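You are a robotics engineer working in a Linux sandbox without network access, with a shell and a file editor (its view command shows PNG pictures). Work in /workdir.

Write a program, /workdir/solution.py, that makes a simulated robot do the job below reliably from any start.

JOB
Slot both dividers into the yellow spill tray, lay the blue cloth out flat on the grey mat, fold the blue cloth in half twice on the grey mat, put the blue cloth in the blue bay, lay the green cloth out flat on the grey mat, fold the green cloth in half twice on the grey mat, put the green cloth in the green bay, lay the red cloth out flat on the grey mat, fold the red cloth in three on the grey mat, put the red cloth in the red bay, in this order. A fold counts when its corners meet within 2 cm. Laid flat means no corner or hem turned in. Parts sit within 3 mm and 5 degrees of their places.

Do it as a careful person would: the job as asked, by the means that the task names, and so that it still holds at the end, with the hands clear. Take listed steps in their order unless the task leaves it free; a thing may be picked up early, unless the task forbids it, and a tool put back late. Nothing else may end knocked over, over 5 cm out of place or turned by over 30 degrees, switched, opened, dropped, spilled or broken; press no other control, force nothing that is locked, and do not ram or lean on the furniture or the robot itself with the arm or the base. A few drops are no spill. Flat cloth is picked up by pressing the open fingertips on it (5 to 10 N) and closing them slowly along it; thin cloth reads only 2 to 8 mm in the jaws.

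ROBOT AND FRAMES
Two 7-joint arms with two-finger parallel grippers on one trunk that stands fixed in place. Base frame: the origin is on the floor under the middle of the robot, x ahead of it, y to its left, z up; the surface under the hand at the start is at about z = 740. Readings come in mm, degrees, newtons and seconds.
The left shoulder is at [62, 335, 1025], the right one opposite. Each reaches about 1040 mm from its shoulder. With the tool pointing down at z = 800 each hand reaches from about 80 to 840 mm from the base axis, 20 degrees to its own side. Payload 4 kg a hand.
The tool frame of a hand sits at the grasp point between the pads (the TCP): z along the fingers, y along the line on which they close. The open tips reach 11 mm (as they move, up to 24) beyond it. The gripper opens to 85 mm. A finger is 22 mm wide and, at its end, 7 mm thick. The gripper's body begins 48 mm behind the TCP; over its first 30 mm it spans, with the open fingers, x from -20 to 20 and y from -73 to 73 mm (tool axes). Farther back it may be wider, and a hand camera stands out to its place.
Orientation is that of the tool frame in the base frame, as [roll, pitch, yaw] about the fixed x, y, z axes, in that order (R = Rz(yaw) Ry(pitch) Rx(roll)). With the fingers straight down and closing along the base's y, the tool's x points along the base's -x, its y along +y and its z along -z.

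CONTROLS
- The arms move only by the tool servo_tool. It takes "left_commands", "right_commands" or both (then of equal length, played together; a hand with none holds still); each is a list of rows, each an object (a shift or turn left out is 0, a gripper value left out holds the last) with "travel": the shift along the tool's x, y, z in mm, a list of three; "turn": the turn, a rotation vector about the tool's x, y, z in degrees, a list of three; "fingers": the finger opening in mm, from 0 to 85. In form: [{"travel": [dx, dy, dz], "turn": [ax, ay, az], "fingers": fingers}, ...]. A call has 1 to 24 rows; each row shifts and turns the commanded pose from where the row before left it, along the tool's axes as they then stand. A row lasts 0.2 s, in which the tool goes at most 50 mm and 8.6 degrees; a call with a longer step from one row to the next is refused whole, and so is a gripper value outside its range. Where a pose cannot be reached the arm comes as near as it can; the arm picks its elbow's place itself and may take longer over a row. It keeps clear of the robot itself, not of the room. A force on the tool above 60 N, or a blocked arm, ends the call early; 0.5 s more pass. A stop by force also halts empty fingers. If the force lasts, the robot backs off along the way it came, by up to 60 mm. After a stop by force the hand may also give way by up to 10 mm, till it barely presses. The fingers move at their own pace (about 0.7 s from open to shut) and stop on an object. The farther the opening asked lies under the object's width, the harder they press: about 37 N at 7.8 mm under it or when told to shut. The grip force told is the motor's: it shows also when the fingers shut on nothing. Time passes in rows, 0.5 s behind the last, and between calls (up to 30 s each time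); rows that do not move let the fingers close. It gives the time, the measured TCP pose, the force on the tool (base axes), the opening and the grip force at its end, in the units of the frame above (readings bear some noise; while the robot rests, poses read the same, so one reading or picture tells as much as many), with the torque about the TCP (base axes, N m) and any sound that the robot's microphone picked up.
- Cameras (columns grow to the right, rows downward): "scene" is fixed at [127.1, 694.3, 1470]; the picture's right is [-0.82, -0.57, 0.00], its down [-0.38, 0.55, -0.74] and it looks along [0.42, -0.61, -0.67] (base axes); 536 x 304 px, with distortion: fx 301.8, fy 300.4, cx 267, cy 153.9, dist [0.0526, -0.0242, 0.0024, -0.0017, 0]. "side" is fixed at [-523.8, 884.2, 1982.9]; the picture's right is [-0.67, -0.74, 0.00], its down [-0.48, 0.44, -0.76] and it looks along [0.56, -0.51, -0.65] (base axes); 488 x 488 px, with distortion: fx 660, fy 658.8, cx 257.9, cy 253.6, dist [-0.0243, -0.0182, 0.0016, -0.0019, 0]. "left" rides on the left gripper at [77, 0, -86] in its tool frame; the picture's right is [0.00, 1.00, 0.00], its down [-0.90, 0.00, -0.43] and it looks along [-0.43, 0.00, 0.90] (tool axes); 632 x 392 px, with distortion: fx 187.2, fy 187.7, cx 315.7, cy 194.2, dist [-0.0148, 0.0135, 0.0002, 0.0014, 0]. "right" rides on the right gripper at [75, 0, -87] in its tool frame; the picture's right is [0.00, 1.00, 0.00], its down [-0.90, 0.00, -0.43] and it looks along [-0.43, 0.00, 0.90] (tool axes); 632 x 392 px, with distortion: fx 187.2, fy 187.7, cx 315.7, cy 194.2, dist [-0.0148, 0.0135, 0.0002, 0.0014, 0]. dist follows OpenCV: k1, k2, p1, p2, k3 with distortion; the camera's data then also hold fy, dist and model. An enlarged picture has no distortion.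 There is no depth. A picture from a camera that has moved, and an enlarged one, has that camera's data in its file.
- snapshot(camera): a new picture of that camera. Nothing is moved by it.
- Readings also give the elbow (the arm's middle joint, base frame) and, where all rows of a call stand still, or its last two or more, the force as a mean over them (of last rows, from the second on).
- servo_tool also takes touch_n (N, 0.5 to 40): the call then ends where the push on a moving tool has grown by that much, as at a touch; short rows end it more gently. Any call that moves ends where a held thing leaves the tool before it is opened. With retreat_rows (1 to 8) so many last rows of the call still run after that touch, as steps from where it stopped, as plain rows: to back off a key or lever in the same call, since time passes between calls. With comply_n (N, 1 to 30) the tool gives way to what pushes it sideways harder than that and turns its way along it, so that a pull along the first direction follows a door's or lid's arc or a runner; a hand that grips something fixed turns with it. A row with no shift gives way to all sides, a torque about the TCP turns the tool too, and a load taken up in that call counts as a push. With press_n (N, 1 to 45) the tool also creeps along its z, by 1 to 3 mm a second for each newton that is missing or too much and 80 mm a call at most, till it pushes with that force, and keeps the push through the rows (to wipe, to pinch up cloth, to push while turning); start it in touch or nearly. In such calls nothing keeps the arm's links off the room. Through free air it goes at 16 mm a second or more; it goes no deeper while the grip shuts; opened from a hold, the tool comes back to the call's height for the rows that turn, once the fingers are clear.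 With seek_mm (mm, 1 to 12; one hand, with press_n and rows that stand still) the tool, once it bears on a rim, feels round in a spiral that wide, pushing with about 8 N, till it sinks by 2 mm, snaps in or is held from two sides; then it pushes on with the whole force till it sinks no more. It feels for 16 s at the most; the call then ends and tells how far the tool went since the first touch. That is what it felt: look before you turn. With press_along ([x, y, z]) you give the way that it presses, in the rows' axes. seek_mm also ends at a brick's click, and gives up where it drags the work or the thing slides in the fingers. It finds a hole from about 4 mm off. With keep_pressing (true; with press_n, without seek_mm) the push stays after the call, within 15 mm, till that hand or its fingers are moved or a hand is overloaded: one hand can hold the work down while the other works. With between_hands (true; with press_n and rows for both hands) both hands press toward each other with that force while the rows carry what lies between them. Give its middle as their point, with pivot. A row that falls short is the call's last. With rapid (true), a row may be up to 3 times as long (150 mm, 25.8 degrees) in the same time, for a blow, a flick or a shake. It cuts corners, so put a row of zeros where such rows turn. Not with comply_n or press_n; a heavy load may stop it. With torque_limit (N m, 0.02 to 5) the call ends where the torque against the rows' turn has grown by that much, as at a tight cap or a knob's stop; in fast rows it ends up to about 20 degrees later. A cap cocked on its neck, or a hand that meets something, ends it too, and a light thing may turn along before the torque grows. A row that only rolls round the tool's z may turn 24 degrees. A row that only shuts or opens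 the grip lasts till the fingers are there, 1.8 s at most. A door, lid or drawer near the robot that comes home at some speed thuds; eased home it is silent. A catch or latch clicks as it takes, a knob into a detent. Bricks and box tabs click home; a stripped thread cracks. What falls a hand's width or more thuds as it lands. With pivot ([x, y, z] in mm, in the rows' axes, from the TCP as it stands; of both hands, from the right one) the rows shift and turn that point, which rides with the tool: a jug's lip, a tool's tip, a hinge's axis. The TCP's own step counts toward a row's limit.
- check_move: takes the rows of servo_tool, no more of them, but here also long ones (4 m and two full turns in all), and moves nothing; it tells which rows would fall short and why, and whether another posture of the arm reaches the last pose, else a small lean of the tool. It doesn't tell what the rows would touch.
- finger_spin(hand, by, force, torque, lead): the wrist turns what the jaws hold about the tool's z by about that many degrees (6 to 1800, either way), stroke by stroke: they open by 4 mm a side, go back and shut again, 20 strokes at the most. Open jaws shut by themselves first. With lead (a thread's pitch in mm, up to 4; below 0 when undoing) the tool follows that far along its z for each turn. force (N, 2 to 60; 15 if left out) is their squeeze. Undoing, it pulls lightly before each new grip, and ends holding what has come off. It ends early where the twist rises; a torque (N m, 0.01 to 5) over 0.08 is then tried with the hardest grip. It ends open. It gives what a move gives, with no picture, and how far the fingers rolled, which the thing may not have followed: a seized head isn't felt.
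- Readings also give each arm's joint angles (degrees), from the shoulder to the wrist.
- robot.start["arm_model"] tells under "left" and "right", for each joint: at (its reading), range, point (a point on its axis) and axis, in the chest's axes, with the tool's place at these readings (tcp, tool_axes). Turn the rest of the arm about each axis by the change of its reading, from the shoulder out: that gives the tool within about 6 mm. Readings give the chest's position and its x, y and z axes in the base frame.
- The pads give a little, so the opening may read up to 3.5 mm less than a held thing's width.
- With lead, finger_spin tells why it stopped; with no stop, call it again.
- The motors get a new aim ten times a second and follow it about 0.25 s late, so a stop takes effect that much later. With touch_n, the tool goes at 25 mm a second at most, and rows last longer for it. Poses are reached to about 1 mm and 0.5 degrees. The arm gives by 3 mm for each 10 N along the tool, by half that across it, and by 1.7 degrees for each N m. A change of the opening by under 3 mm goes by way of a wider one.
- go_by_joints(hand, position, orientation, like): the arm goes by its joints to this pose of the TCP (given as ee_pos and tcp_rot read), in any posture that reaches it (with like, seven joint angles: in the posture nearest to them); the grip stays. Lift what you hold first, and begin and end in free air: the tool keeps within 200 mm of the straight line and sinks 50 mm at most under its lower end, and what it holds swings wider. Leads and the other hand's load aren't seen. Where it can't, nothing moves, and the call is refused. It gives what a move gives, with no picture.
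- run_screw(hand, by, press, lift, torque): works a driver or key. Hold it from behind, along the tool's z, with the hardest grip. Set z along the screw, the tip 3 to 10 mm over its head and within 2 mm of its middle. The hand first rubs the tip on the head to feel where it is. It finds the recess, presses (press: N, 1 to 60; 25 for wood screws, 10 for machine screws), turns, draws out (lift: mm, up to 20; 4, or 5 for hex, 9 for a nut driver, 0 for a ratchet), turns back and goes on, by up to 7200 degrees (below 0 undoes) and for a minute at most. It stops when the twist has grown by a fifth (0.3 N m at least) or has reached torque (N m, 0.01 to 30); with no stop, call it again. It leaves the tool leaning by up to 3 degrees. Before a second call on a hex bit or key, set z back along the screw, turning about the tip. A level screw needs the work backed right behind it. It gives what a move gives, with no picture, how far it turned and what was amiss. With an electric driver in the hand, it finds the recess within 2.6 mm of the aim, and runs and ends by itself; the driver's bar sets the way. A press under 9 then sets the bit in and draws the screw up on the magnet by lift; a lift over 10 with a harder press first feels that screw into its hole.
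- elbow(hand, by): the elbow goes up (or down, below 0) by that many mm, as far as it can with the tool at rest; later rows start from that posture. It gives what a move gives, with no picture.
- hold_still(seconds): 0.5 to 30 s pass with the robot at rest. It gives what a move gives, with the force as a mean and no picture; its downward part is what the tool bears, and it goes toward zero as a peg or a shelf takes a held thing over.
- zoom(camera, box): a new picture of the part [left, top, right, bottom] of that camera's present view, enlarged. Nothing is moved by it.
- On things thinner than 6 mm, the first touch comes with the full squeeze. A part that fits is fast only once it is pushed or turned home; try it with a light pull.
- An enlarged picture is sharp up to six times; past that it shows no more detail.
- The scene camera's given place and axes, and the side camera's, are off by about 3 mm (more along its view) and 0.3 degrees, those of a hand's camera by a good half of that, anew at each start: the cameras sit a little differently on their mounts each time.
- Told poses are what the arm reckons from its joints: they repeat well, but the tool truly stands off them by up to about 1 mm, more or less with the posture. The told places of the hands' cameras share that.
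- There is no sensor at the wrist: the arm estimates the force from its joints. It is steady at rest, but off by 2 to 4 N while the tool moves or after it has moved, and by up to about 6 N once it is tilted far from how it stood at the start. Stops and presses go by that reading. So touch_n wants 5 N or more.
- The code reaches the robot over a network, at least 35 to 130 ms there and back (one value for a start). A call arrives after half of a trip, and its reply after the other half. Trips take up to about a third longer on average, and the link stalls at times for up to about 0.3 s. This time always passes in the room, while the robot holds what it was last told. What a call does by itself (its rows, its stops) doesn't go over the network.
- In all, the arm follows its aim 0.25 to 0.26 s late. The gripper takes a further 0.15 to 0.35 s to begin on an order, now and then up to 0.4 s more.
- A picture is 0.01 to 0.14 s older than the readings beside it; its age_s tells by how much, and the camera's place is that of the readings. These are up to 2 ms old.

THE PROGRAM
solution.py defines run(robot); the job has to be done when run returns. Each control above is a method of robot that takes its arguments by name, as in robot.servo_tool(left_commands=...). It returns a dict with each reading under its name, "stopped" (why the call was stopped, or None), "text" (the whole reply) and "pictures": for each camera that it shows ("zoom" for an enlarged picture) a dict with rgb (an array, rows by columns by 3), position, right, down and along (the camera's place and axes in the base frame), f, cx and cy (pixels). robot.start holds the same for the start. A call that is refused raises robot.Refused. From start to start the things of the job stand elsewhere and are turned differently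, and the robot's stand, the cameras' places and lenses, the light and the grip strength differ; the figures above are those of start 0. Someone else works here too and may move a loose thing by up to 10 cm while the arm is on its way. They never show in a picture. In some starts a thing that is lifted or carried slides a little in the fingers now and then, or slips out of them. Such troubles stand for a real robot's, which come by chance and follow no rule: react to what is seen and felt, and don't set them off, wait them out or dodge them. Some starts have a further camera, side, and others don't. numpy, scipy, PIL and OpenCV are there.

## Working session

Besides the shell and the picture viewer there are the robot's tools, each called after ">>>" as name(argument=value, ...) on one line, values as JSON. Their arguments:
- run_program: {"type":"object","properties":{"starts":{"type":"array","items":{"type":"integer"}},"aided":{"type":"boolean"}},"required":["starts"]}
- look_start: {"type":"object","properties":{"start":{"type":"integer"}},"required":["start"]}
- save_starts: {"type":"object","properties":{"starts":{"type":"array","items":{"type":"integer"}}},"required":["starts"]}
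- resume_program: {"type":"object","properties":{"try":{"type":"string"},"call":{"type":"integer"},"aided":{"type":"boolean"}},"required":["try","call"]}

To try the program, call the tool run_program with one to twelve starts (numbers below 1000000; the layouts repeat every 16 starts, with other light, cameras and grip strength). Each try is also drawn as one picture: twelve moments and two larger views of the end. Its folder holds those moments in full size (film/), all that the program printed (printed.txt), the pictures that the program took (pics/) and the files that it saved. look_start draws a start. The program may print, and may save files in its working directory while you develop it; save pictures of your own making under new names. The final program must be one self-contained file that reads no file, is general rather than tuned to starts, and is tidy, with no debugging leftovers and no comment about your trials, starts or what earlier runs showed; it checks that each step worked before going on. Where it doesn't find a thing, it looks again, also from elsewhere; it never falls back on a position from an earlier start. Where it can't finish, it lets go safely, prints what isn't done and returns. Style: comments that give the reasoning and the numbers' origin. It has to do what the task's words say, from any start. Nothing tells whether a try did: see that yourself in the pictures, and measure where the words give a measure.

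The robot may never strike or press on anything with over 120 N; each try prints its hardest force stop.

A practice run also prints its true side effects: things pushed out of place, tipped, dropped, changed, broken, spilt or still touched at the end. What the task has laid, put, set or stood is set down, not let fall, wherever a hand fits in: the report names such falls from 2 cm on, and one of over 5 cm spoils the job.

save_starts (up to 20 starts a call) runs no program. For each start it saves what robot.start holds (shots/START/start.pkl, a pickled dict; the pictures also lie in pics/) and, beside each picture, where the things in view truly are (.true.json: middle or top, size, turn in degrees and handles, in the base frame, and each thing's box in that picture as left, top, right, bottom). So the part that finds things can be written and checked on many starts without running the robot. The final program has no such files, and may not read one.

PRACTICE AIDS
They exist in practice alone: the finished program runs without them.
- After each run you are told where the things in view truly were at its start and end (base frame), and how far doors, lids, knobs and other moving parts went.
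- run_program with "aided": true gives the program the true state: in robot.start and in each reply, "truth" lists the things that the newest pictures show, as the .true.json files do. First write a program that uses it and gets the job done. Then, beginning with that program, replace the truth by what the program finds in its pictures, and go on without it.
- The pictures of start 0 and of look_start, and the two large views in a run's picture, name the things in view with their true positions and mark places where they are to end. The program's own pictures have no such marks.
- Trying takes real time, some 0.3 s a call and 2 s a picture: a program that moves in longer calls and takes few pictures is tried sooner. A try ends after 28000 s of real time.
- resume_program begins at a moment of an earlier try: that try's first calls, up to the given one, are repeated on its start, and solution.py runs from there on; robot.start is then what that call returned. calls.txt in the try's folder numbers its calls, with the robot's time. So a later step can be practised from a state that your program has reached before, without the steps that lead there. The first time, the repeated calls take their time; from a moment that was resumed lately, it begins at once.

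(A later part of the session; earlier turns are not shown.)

```bash
cd /workdir && cat dev/c_see.py dev/e_div.py dev/xdiv.py; sed -n 262,270p dev/d_cloth.py; cat dev/ops.py dev/even.py dev/show.py
```

```text
# ---------------------------------------------------------------- seeing rigid things

def box(size):
    """The corners of a box about the middle of its base."""
    return np.array(list(itertools.product((-0.5, 0.5), (-0.5, 0.5), (0, 1)))) * size


def block(place, size, foot):
    """The corners of an upright box at (x, y, heading)."""
    return vec(place[:2], foot) + box(size) @ turn_about(UP, place[2]).T


def darkness(pic):
    return -np.log(pic['rgb'].max(-1).astype(np.float32) + 15)


def fit_outline(pic, image, solid, guess, reaches=(10, 4, 2), contrast=0.2):
    """Fit the silhouette of a convex solid to the places where the image falls off most steeply,
    sought within the reaches (mm). solid(parameters) gives its corners. Returns the parameters and
    the share of the outline that the picture bears out."""
    image = cv2.GaussianBlur(image.astype(np.float32), (0, 0), 0.6)
    scale = pic['f'] / ((solid(guess).mean(0) - pic['position']) @ pic['along'])
    for reach in np.maximum(scale * vec(reaches), 2):
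        uv = project(pic, solid(guess))
        hull = cv2.convexHull(uv.astype(np.float32), returnPoints=False)[:, 0]
        spots = [(i, j, t) for i, j in zip(hull, np.roll(hull, -1))
                 for t in np.linspace(0.1, 0.9, int(np.clip(norm(uv[i] - uv[j]) / 5, 6, 50)))]
        first, second, share = (np.array(column) for column in zip(*spots))

        def outline(parameters):
            corners = solid(parameters)
            return project(pic, corners[first] + share[:, None] * (corners[second] - corners[first]))

        out = np.array([-normal(unit(run)) for run in uv[second] - uv[first]])
        steps = np.arange(-reach - 1.5, reach + 1.6, 0.125)
        grid = (outline(guess)[:, None] + steps[:, None] * out[:, None]).astype(np.float32)
        profiles = cv2.remap(image, grid[..., 0], grid[..., 1], cv2.INTER_CUBIC, borderMode=cv2.BORDER_REPLICATE)
        falls = profiles[:, :-24] - profiles[:, 24:]
        found = outline(guess) + steps[12 + falls.argmax(1)][:, None] * out
        sharp = (falls.max(1) > contrast) & ((found > 1) & (found < vec(image.shape[::-1]) - 2)).all(1)
        if sharp.sum() < 12:
            return guess, 0.
        # The slight pull toward the guess settles what the picture leaves open.
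        fit = optimize.least_squares(lambda p, guess=guess: vec(((outline(p) - found) * out).sum(1)[sharp], 0.05 * (p - guess)),
                                     guess, loss='cauchy', f_scale=reach / 4)
        guess = fit.x
    return guess, np.sum(np.abs(fit.fun[:sharp.sum()]) < max(1.2 * scale, 1)) / len(sharp)


def table_plan(pic, z, cell):
    """As much as the picture shows of what lies within the arms' reach."""
    coarse = Plan(pic, (100, -700), (1100, 750), z, 20.)
    return Plan(pic, coarse.xy[coarse.seen].min(0) - 40, coarse.xy[coarse.seen].max(0) + 40, z, cell)


def largest_patch(plan, mask, least, most=np.inf):
    """The points of the mask's largest patch that covers between so many square mm, or None."""
    labels = ndimage.label(mask & plan.seen)[0]
    sizes = np.bincount(labels.ravel(), minlength=2)[1:] * plan.cell ** 2
    sizes[sizes > most] = 0
    return plan.xy[labels == sizes.argmax() + 1] if sizes.max() > least else None


def yellowness(pic):
    return np.clip(colour_strength(pic['rgb'], 'yellow'), 0, 1)


def spot_tray(pic):
    """The (x, y, heading) of as much of the tray as is in view, or None."""
    plan = table_plan(pic, RIM, 2.)
    # The closing bridges the dividers.
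    points = largest_patch(plan, ndimage.binary_closing(plan.map(yellowness(pic)) > 0.5, iterations=6), 15000)
    if points is None:
        return None
    corners = cv2.boxPoints(cv2.minAreaRect(points.astype(np.float32)))
    return vec(corners.mean(0), wrap(heading(corners[1] - corners[0]), 90))


def fit_tray(pic, guess):
    """The tray's (x, y, heading) and how much higher than the table the picture makes it stand, and the share borne out."""
    def corners(p):
        # The rim overhangs the walls by 4 mm.
        return np.vstack([block(p, vec(TRAY, 0), RIM + p[3]), block(p, vec(TRAY - 8, 0), TABLE + p[3])])

    return fit_outline(pic, yellowness(pic), corners, vec(guess, 0), (14, 7, 4, 2))


def spot_mat(pic):
    """The middle of the mat's top, or None: a rectangle whose four sides are all darker than the table beside them."""
    plan = table_plan(pic, MAT_TOP, 3.)
    grey = plan.map(darkness(pic))
    plain = ndimage.binary_erosion(plan.seen & (plan.map(np.abs(tints(pic['rgb'])).max(-1)) < 0.3), iterations=2)
    sides = []
    for axis, side in itertools.product((0, 1), (-1, 1)):
        step = np.clip(np.roll(grey, side, 1 - axis) - np.roll(grey, -side, 1 - axis), -0.1, 0.1) * plain
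        step = ndimage.uniform_filter1d(step, int(MAT[1 - axis] / plan.cell), axis)
        sides.append(ndimage.maximum_filter1d(np.roll(step, -side * round(MAT[axis] / 2 / plan.cell), 1 - axis), 3, 1 - axis))
    guess = vec(plan.xy[np.unravel_index(np.sum(sides, 0).argmax(), grey.shape)], 0, 0)
    place, share = fit_outline(pic, darkness(pic), lambda p: block(p, vec(MAT, 0), MAT_TOP + p[3]), guess, contrast=0.07)
    return vec(place[:2], MAT_TOP + place[3]) if share > 0.45 and abs(place[3]) < 15 else None


def spot_cloth(pic, colour, keep_out):
    """About where the cloth lies, or None."""
    plan = table_plan(pic, TABLE + 10, 3.)
    mask = ndimage.binary_closing(plan.map(colour_strength(pic['rgb'], colour)) > 0.42) & ~keep_out(plan.xy)
    points = largest_patch(plan, mask, 3000, 1.3 * np.prod(CLOTHS[colour]))
    return None if points is None else (points.min(0) + points.max(0)) / 2


def fit_divider(pic, length, guess, foot):
    # Its faces are lit unlike each other; clipped, they look alike.
    dark = darkness(pic)
    return fit_outline(pic, np.minimum(dark, np.median(dark) + 0.8), lambda p: block(p, vec(length, THICK, HIGH), foot), guess, contrast=0.12)


def spot_divider(pic, length, keep_out):
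    """The (x, y, heading) of a divider that stands on its edge, or None: a thin dark line of its length."""
    plan = table_plan(pic, TABLE + HIGH, 2.)
    dark = darkness(pic)
    thin = cv2.morphologyEx(np.where(plan.seen, plan.map(dark), dark.max()), cv2.MORPH_TOPHAT, np.ones((21, 21)))
    thin = np.clip((thin - 0.25) / 0.3, 0, 1) * plan.seen * (plan.map(np.abs(tints(pic['rgb'])).max(-1)) < 0.45)
    thin = ndimage.maximum_filter(thin, 2).astype(np.float32)
    cells = int(length / plan.cell) - 6
    line = np.zeros((5, cells + 42), np.float32)
    # What goes on beyond either end counts against it, and so does what cannot be seen there.
    line[2] = vec([-0.6 / 15] * 15, [0] * 6, [1 / cells] * cells, [0] * 6, [-0.6 / 15] * 15)
    found = []
    for angle in np.arange(-90, 90, 1.5):
        turned = ndimage.rotate(line, -angle, order=1)
        scores = cv2.filter2D(thin, -1, turned) + cv2.filter2D((~plan.seen).astype(np.float32), -1, np.minimum(turned, 0))
        at = np.unravel_index(np.where(keep_out(plan.xy), 0, scores).argmax(), scores.shape)
        found.append((scores[at], *plan.xy[at], angle))
    score, *guess = max(found)
    if score < 0.6:
        return None
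    # In the stand it is 5 mm above the table; the height between serves for both.
    place, share = fit_divider(pic, length, vec(guess), TABLE + 2)
    return place if share > 0.3 else None


def fit_held_divider(pic, length, pos, rot):
    """The origin and axes of a divider that lies in the plane between the fingers, or None."""
    upright = rot @ np.diag([1., -1., -1.])

    def placed(p, points):
        return pos + (vec(p[0], 0, p[1]) + points @ turn_about([0, 1, 0], p[2]).T) @ upright.T

    def rim(margin):
        u, v = np.linspace(-0.45, 0.45, 16) * length, np.linspace(0.2, 0.8, 6) * HIGH
        return np.array([(a, 0, b) for a in u for b in (-margin, HIGH + margin)] + [(a * (length / 2 + margin), 0, b) for a in (-1, 1) for b in v])

    guesses = np.array(list(itertools.product(range(-28, 53, 4), range(-56, -19, 4), np.arange(-21, 22, 1.5), [0])))
    dark = darkness(pic)
    inside, outside = (sample(pic, np.array([placed(p, points) for p in guesses]), dark)[0] for points in (rim(-4), rim(4)))
    guess = guesses[np.clip(inside - outside, -0.4, 0.4).sum(1).argmax()]
    fit, share = fit_outline(pic, dark, lambda p: placed(p, box(vec(length + p[3], THICK, HIGH))), guess, (6, 4, 2), 0.15)
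    return (placed(fit, np.zeros(3)), upright @ turn_about([0, 1, 0], fit[2])) if share > 0.5 and abs(fit[3]) < 7 else None


# ---------------------------------------------------------------- dividers

class Divider:
    """A plate that stands on its edge. Its own frame has its origin in the middle of the lower
    edge, x along it and z up. The right hand holds it from above, the camera toward +x."""

    def __init__(self, rig, room, name, length, slot, turn, hold, dip):
        self.rig, self.room, self.name, self.length = rig, room, name, length
        self.slot, self.turn, self.hold, self.dip = vec(slot), turn, hold, dip
        self.in_hand = None

    def locate(self, near):
        rig, room = self.rig, self.room
        for place in room.search(lambda pic: spot_divider(pic, self.length, room.over_tray), near):
            room.present('right', rig.view_pose('right', vec(place[:2], TABLE + HIGH), 300, 0))
            pic = rig.close_up('right', block(place, vec(self.length + 60, 60, HIGH), TABLE))
            place, share = fit_divider(pic, self.length, place, TABLE + 2)
            if share > 0.3:
                return place
        raise Trouble('the %s is not to be seen' % self.name)

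    def still_there(self, place):
        """From right above: whether the upper edge shows as a dark line where it is expected."""
        pic = self.rig.wide_view('right')
        e = along(place[2])
        grid = place[:2] + np.arange(-0.45, 0.45, 0.01)[:, None, None] * self.length * e + np.arange(-24, 25)[:, None] * normal(e)
        dark, seen = sample(pic, np.dstack([grid, np.full(grid.shape[:2], TABLE + 2 + HIGH)]), darkness(pic))
        line = dark[:, 20:29].max(1) - dark.min(1)
        return np.mean(line[seen.all(1)] > 0.35) > 0.8

    def take(self, place, check=True):
        """Grip it with the fingertips 13 mm above the table, lift it over the other divider, and bring it above the tray."""
        rig, room = self.rig, self.room
        # Far off, the hand has to lean; the plate then tips with the closing fingers.
        for lean, side in itertools.product(range(0, 40, 4), sorted((place[2], place[2] + 180), key=lambda s: abs(wrap(s - 60)))):
            rot = hand_down(side, lean, wrap(side + 90, 180))
            pos = vec(place[:2] - self.hold * along(side), TABLE + 13) - TIP * rot[:, 2]
            if rig.reaches('right', pos + 65 * UP, rot):
                break
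        else:
            raise Trouble('the %s is out of reach' % self.name)
        above = pos - 60 * rot[:, 2] + 5 * UP if lean < 10 else pos + vec(20 * -rot[:2, 2], 62)
        room.travel({'right': (above, rot)}, {'right': 22})
        if check and not self.still_there(place):
            return False
        if not rig.move({'right': (pos, rot)}, step=10, touch_n=10):
            rig.set_fingers(['right'], 0)
            if self.holding():
                height = FLOOR + HIGH + 20 + 13 + TIP
                waypoint = vec(room.in_tray(vec(130, -30)), height)
                rig.follow({'right': [(vec(pos[:2], height), rot), (waypoint, hand_down(side)), self.show_pose()]}, 25)
                return self.holding()
        rig.set_fingers(['right'], 22)
        rig.move({'right': (above, rot)})
        return False

    def holding(self):
        return 2 < self.rig.gap('right') < 7

    def show_pose(self):
        """Lengthwise above the tray's right half, 12 mm over the height of a slotted divider."""
        return vec(self.room.in_tray(vec(-self.hold, -60)), FLOOR + HIGH + 12 + 13 + TIP), hand_down(self.room.tray[2])

    def gauge(self):
        """See from the side how it sits in the fingers, where it can slide and tip in its own plane.
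        The tray in the same picture makes up for that camera's error. Tells whether the tray is where it was."""
        rig, room = self.rig, self.room
        rig.move({'right': self.show_pose()}, step=25)
        pos, rot = rig.pos('right'), rig.rot('right')
        for elevation in (35, 45, 28):
            rig.move({'left': rig.side_view('left', vec(room.tray[:2], RIM + 20), -90, elevation, 400)}, fingers={'left': 85})
            pic = rig.close_up('left', block(room.tray, vec(TRAY + 20, 110), TABLE))
            seen, share = fit_tray(pic, room.tray)
            error = vec(seen[:2] - room.tray[:2], seen[3])
            settled = share > 0.4 and norm(error) < 16 and abs(seen[2] - room.tray[2]) < 1
            found = fit_held_divider(dict(pic, position=pic['position'] - error * settled), self.length, pos, rot)
            if found:
                origin, axes = found
                self.in_hand = axes.T @ (pos - origin), axes.T @ rot
                rig.move({'left': room.park('left')})
                return settled
        raise Trouble('the %s is not to be seen in the hand' % self.name)

    def tool_pose(self, forward, aside, z, dip):
        """The hand's pose with the plate shifted from its slots, its lower edge at z and its front end dipped."""
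        axes = turn_about(UP, self.room.tray[2] + self.turn)
        origin = vec(self.room.in_tray(self.slot), z) + axes @ vec(forward, aside, 0)
        axes = axes @ turn_about([0, 1, 0], dip)
        return origin + axes @ self.in_hand[0], axes @ self.in_hand[1]

    def insert(self, aside):
        """The plate has 1 mm of play at each end, and the slots' chamfers only guide it sideways. So the
        front end goes in first, a little short, and is pushed to the back of its slot; then the rear end is clear."""
        rig = self.rig
        level = RIM + 2.5 - self.length / 2 * np.radians(self.dip)
        rig.move({'right': self.tool_pose(-2.5, aside, FLOOR + HIGH + 10, self.dip)}, step=25)
        way = [self.tool_pose(forward, aside, z, dip) for forward, z, dip in (
            (-2.5, level, self.dip), (3, level, self.dip), (3, level - 9, self.dip), (2.5, level - 16, 0), (2.5, FLOOR - 1, 0))]
        rig.move({'right': way}, step=4, touch_n=12)
        if rig.pos('right')[2] < way[-1][0][2] + 7:
            rig.set_fingers(['right'], 22)
            rig.move({'right': (rig.pos('right') + 60 * UP, None)})
            return True
        rig.move({'right': (vec(rig.pos('right')[:2], self.show_pose()[0][2]), None)}, step=12)
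        return False

    def press_home(self):
        """Push on the upper edge with the shut fingers. The height at which they stop tells whether it is down."""
        rig = self.rig
        side = self.room.tray[2] + self.turn
        point = self.room.in_tray(self.slot) + 2.5 * along(side) - min(self.hold, 25) * along(side)
        rig.move({'right': (vec(point, FLOOR + HIGH + TIP + 25), hand_down(side))}, fingers=0)
        touched = rig.move({'right': (vec(point, FLOOR + HIGH + TIP - 8), None)}, step=3, touch_n=12)
        above = rig.pos('right')[2] - TIP - FLOOR - HIGH
        rig.move({'right': (rig.pos('right') + 60 * UP, None)})
        return bool(touched) and above < 2.5

    def seen_in_tray(self):
        """Its (x, y, heading) if it stands about in its slots, and whether it is truly in them."""
        pic, tray = self.room.find_tray()
        slot = vec(self.room.in_tray(self.slot, tray), tray[2] + self.turn)
        place, share = fit_outline(pic, 1 - yellowness(pic), lambda p: block(p, vec(self.length, THICK, HIGH), FLOOR), slot, (14, 4, 2))
        if share < 0.4:
            return None, False
        aside = (place - slot)[:2] @ normal(along(slot[2]))
        return place + self.room.tray - tray, abs(aside) + self.length / 2 * abs(np.radians(place[2] - slot[2])) < 3

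    def slot_in(self):
        room, place = self.room, None
        for aside in (0, 0, 0, 0, 1.5, -1.5, 0, 3, -3):
            if self.holding():
                room.find_tray()
            elif not (self.take(self.locate(room.in_tray(vec(290, 90)))) if place is None else self.take(place, False)):
                place = None
                continue
            if not self.gauge():
                room.find_tray()
                self.gauge()
            if self.insert(aside):
                down = self.press_home()
                place, between = self.seen_in_tray()
                if down and between:
                    return
        raise Trouble('the %s does not go into its slots' % self.name)
def true(name):
    d = TRUTH.get(name)
    return None if d is None else vec(d['centre'], d['yaw'], d['tilt'])
def rel(D):
    t, d = true('spill tray'), true(D.name)
    return 'rel %s yaw %.0f tilt %.0f tray %s' % (vec(d[:2] - t[:2] - D.slot, d[2] - 764), wrap(d[3] - t[3] - 90 - D.turn, 180), d[4], t[[0, 1, 3]])
hook(Room, 'find_tray', after=lambda s, r: log('DIV tray err', s.tray - true('spill tray')[[0, 1, 3]] - [0, 0, 90]))
hook(Room, 'find_mat', after=lambda s, r: log('DIV mat err', s.mat - TRUTH['grey mat']['top'][:2], s.labels))
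hook(Divider, 'locate', before=lambda s, *a: op('locate ' + s.name), after=lambda s, r, *a: log('DIV locate err', vec(r[:2] - true(s.name)[:2], wrap(r[2] - true(s.name)[3], 180)), true(s.name)))
hook(Divider, 'still_there', after=lambda s, r, *a: log('DIV there', r, true(s.name)))
hook(Divider, 'take', before=lambda s, *a: op('take'), after=lambda s, r, *a: log('DIV take', r, true(s.name)))
def _g(s, r):
    o = s.rig.pos('right') - s.rig.rot('right') @ s.in_hand[1].T @ s.in_hand[0]
    log('DIV gauge', r, 'hand', s.in_hand[0], 'pitch %.1f' % np.degrees(np.arcsin(s.in_hand[1][2, 0])), 'err', o + 20 * UP - true(s.name)[:3], 'tilt', true(s.name)[4])
hook(Divider, 'gauge', before=lambda s: op('gauge'), after=_g)
hook(Divider, 'insert', before=lambda s, a: op('insert'), after=lambda s, r, a: log('DIV insert', a, r, rel(s)))
hook(Divider, 'press_home', after=lambda s, r: log('DIV home', r, round(s.rig.pos('right')[2] - 60 - TIP - 784, 1), rel(s)))
hook(Divider, 'seen_in_tray', after=lambda s, r: log('DIV seen', r))
def dividers(rig, room):
    return [Divider(rig, room, 'long divider', 338, (0, -16), 0, 23, 2), Divider(rig, room, 'short divider', 163, (0, 68.5), -90, 0, 0)]
            self.withdraw(jobs, 36) if crosswise else self.set_down(jobs)
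            self.place = self.mat
        return plan is not None

    def hem_length(self, length):
        return self.size[np.abs(self.size - length).argmin()]

    def offers(self, shape, top_only):
        """The ways to take hold that the outline offers, best first: (merit, grips, spacing, hem). With
import sys,re,json,numpy as np
# one line per start, one field per operation
for d in sys.argv[1:]:
    t=open(d+'/log.txt').read(); print('\n==',d.split('/')[-1],re.findall(r't=([\d.]+)',t)[-1:],end=' ')
    for blk in t.split(' OP ')[1:]:
        name=blk.split('\n')[0]
        if name.startswith(('survey','locate','take','gauge','insert')): continue
        plan=re.findall(r'PLAN (.*)',blk)
        if plan and plan[-1]=="None" and not name.startswith(('fold','stow')) and 'STATE' not in blk: continue
        sq=lambda x: re.sub(r'[\[\] ]','',x)
        gaps=[sq(g)+('@'+sq(k)+':'+sq(dd) if name.startswith(('lay','single')) else '') for g,dd,k in re.findall(r'PINCH (miss|\[.*?\]) (\[.*?\]) (\[.*?\])',blk)]+['s'+x for x in re.findall(r'STRETCH (\d+)',blk)]+['r'+sq(x) for x in re.findall(r'REGRIP (.*)',blk)]
        st=re.findall(r'STATE (\S+) (\S+) .*(\[\[.*\]\])',blk); seen=re.findall(r'SEEN (\d+) (\[.*?\]) (\[.*?\]).*EXT (\[.*?\])',blk)
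        pl=''.join(h[0].upper()+n for h,n in re.findall(r"'(\w+)', (\d+)",plan[-1])) or 'NOPLAN' if plan else ''
        out=[name,pl,*gaps,'>']; nums=lambda x: re.sub(r'[\[\].]','',x).split()
        if st:
            K=np.array(json.loads(st[0][2])); out+=[st[0][0]]
            D=np.sort(np.linalg.norm(K[:,None,:2]-K[:,:2],axis=2)[np.triu_indices(4,1)]).round().astype(int); D3=np.sort(np.linalg.norm(K[:,None]-K,axis=2)[np.triu_indices(4,1)]).round().astype(int)
            if float(st[0][0])>.9 or name.startswith(('fold','stow')): out+=['z',*(K[:,2]-741)]
            if name.startswith(('fold','stow')): out+=['d',*(D[:4] if D[-1]>150 else [D[-1],'3d',D3[-1]])]
            if seen and float(st[0][0])>.85: out+=['|',*nums(seen[0][1]),'m',*nums(seen[0][2])]
            elif seen and name.startswith(('fold','stow')): out+=['| e',*nums(seen[0][3])]
        print('\n  ' if not name.startswith('begin') else '',*out,*['!'+re.sub(r'stopped in row \d+ |the ','',x)[:40] for x in re.findall(r'!! (.*)',blk) if 'held thing' not in x and 'as much as' not in x and 'hardest' not in x],end=';')
print()
import sys,pickle,glob,re
exec(open('/workdir/dev/a_core.py').read()); exec(open('/workdir/dev/b_cloth_see.py').read())
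np.set_printoptions(precision=0,suppress=True,linewidth=200)
def uneven(s, side, margins):
    a,b,c,d=s.edge(side); u=np.linspace(0,1,90)
    w,l=norm(b-a),norm(d-a)
    uu=np.linspace(margins[0]/w,1-margins[0]/w,100)[:,None,None]; vv=np.linspace(margins[1]/l,1-margins[2]/l,80)[None,:,None]
    grid=(a*(1-uu)+b*uu)*(1-vv)+(d*(1-uu)+c*uu)*vv
    L=np.log(s.brightness(grid)); L=ndimage.gaussian_filter(L,1.0)
    hp=L-ndimage.gaussian_filter(L,6)
    return np.percentile(np.abs(hp),99.5)*100, np.percentile(np.abs(L-np.median(L)),99)*100
for f in sorted(sum([glob.glob(d+'/p*.pkl') for d in sys.argv[2:]],[])):
    D=pickle.load(open(f,'rb'))
    if not re.fullmatch(sys.argv[1],D['tag']): continue
    T={t['name']:t for t in D['truth']}; p=D['pic']
    if 'grey mat' not in T: continue
    mat=vec(T['grey mat']['top'][:2])
    for c in CLOTHS:
        t=T.get(c+' cloth')
        if t and norm(vec(t['centre'][:2])-mat)<130:
            s=find_cloth(p,c,vec(t['centre'][:2],746),mat); K=np.array(t['own_corners'],float)
            if s is None or s.area>26000 and c!='red': continue
            d=np.linalg.norm(K[:,None,:2]-K[:,:2],axis=2).max()
            print(f[5:],c,'d %3.0f'%d,s.extent(X),'%.1f %.1f'%uneven(s,Y,(12,38,22)))
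import sys,pickle,glob,os; sys.path.insert(0,'/workdir/dev')
from a_core import *
# usage: show.py cols size files...   (map view: far = up, left = left)
cols,size=int(sys.argv[1]),int(sys.argv[2]); ims=[]
for f in sys.argv[3:]:
    D=pickle.load(open(f,'rb')); p=D['pic']
    if os.environ.get('RAW'):
        im=p['rgb'][...,::-1].copy()
        if p['down'][2]>.7: im=im[::-1,::-1].copy()
        im=cv2.resize(im,(size,size*392//632),interpolation=cv2.INTER_AREA)
    else:
        H,W=p['rgb'].shape[:2]
        ray=p['along']+p['right']*(W/2-p['cx'])/p['f']+p['down']*(H/2-p['cy'])/p['f']
        t=(741-p['position'][2])/ray[2]; c=p['position']+t*ray; half=float(os.environ.get('HALF',0)) or abs(t)*H/p['f']/2*1.05
        pl=Plan(p,c[:2]-half,c[:2]+half,742,2*half/size)
        im=np.ascontiguousarray((pl.rgb*pl.seen[...,None])[:size,:size].transpose(1,0,2)[::-1,::-1,::-1])
        for t in D.get('truth') or []:
            if 'own_corners' in t:
                for k,X in enumerate(np.array(t['own_corners'],float)):
                    X=p['position']+(X-p['position'])*(742-p['position'][2])/(X[2]-p['position'][2])
                    u=pl.to_px(X); q=(int(size-1-u[1]),int(size-1-u[0]))
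                    cv2.circle(im,q,6,(0,255,255),1); cv2.putText(im,str(k),(q[0]+6,q[1]-6),0,.45,(0,255,255),1)
    s=f.split('/')[-2].split('_')[-1][5:]+':'+f.split('/')[-1][1:-4]+' '+str(D.get('tag',''))
    cv2.putText(im,s,(3,14),0,0.45,(0,0,0),3);cv2.putText(im,s,(3,14),0,0.45,(255,255,255),1)
    ims.append(im)
H=max(i.shape[0] for i in ims);W=max(i.shape[1] for i in ims)
m=np.zeros(((len(ims)+cols-1)//cols*H,cols*W,3),np.uint8)
for k,i in enumerate(ims): m[k//cols*H:k//cols*H+i.shape[0],k%cols*W:k%cols*W+i.shape[1]]=i
cv2.imwrite('/tmp/m.png',m)
```

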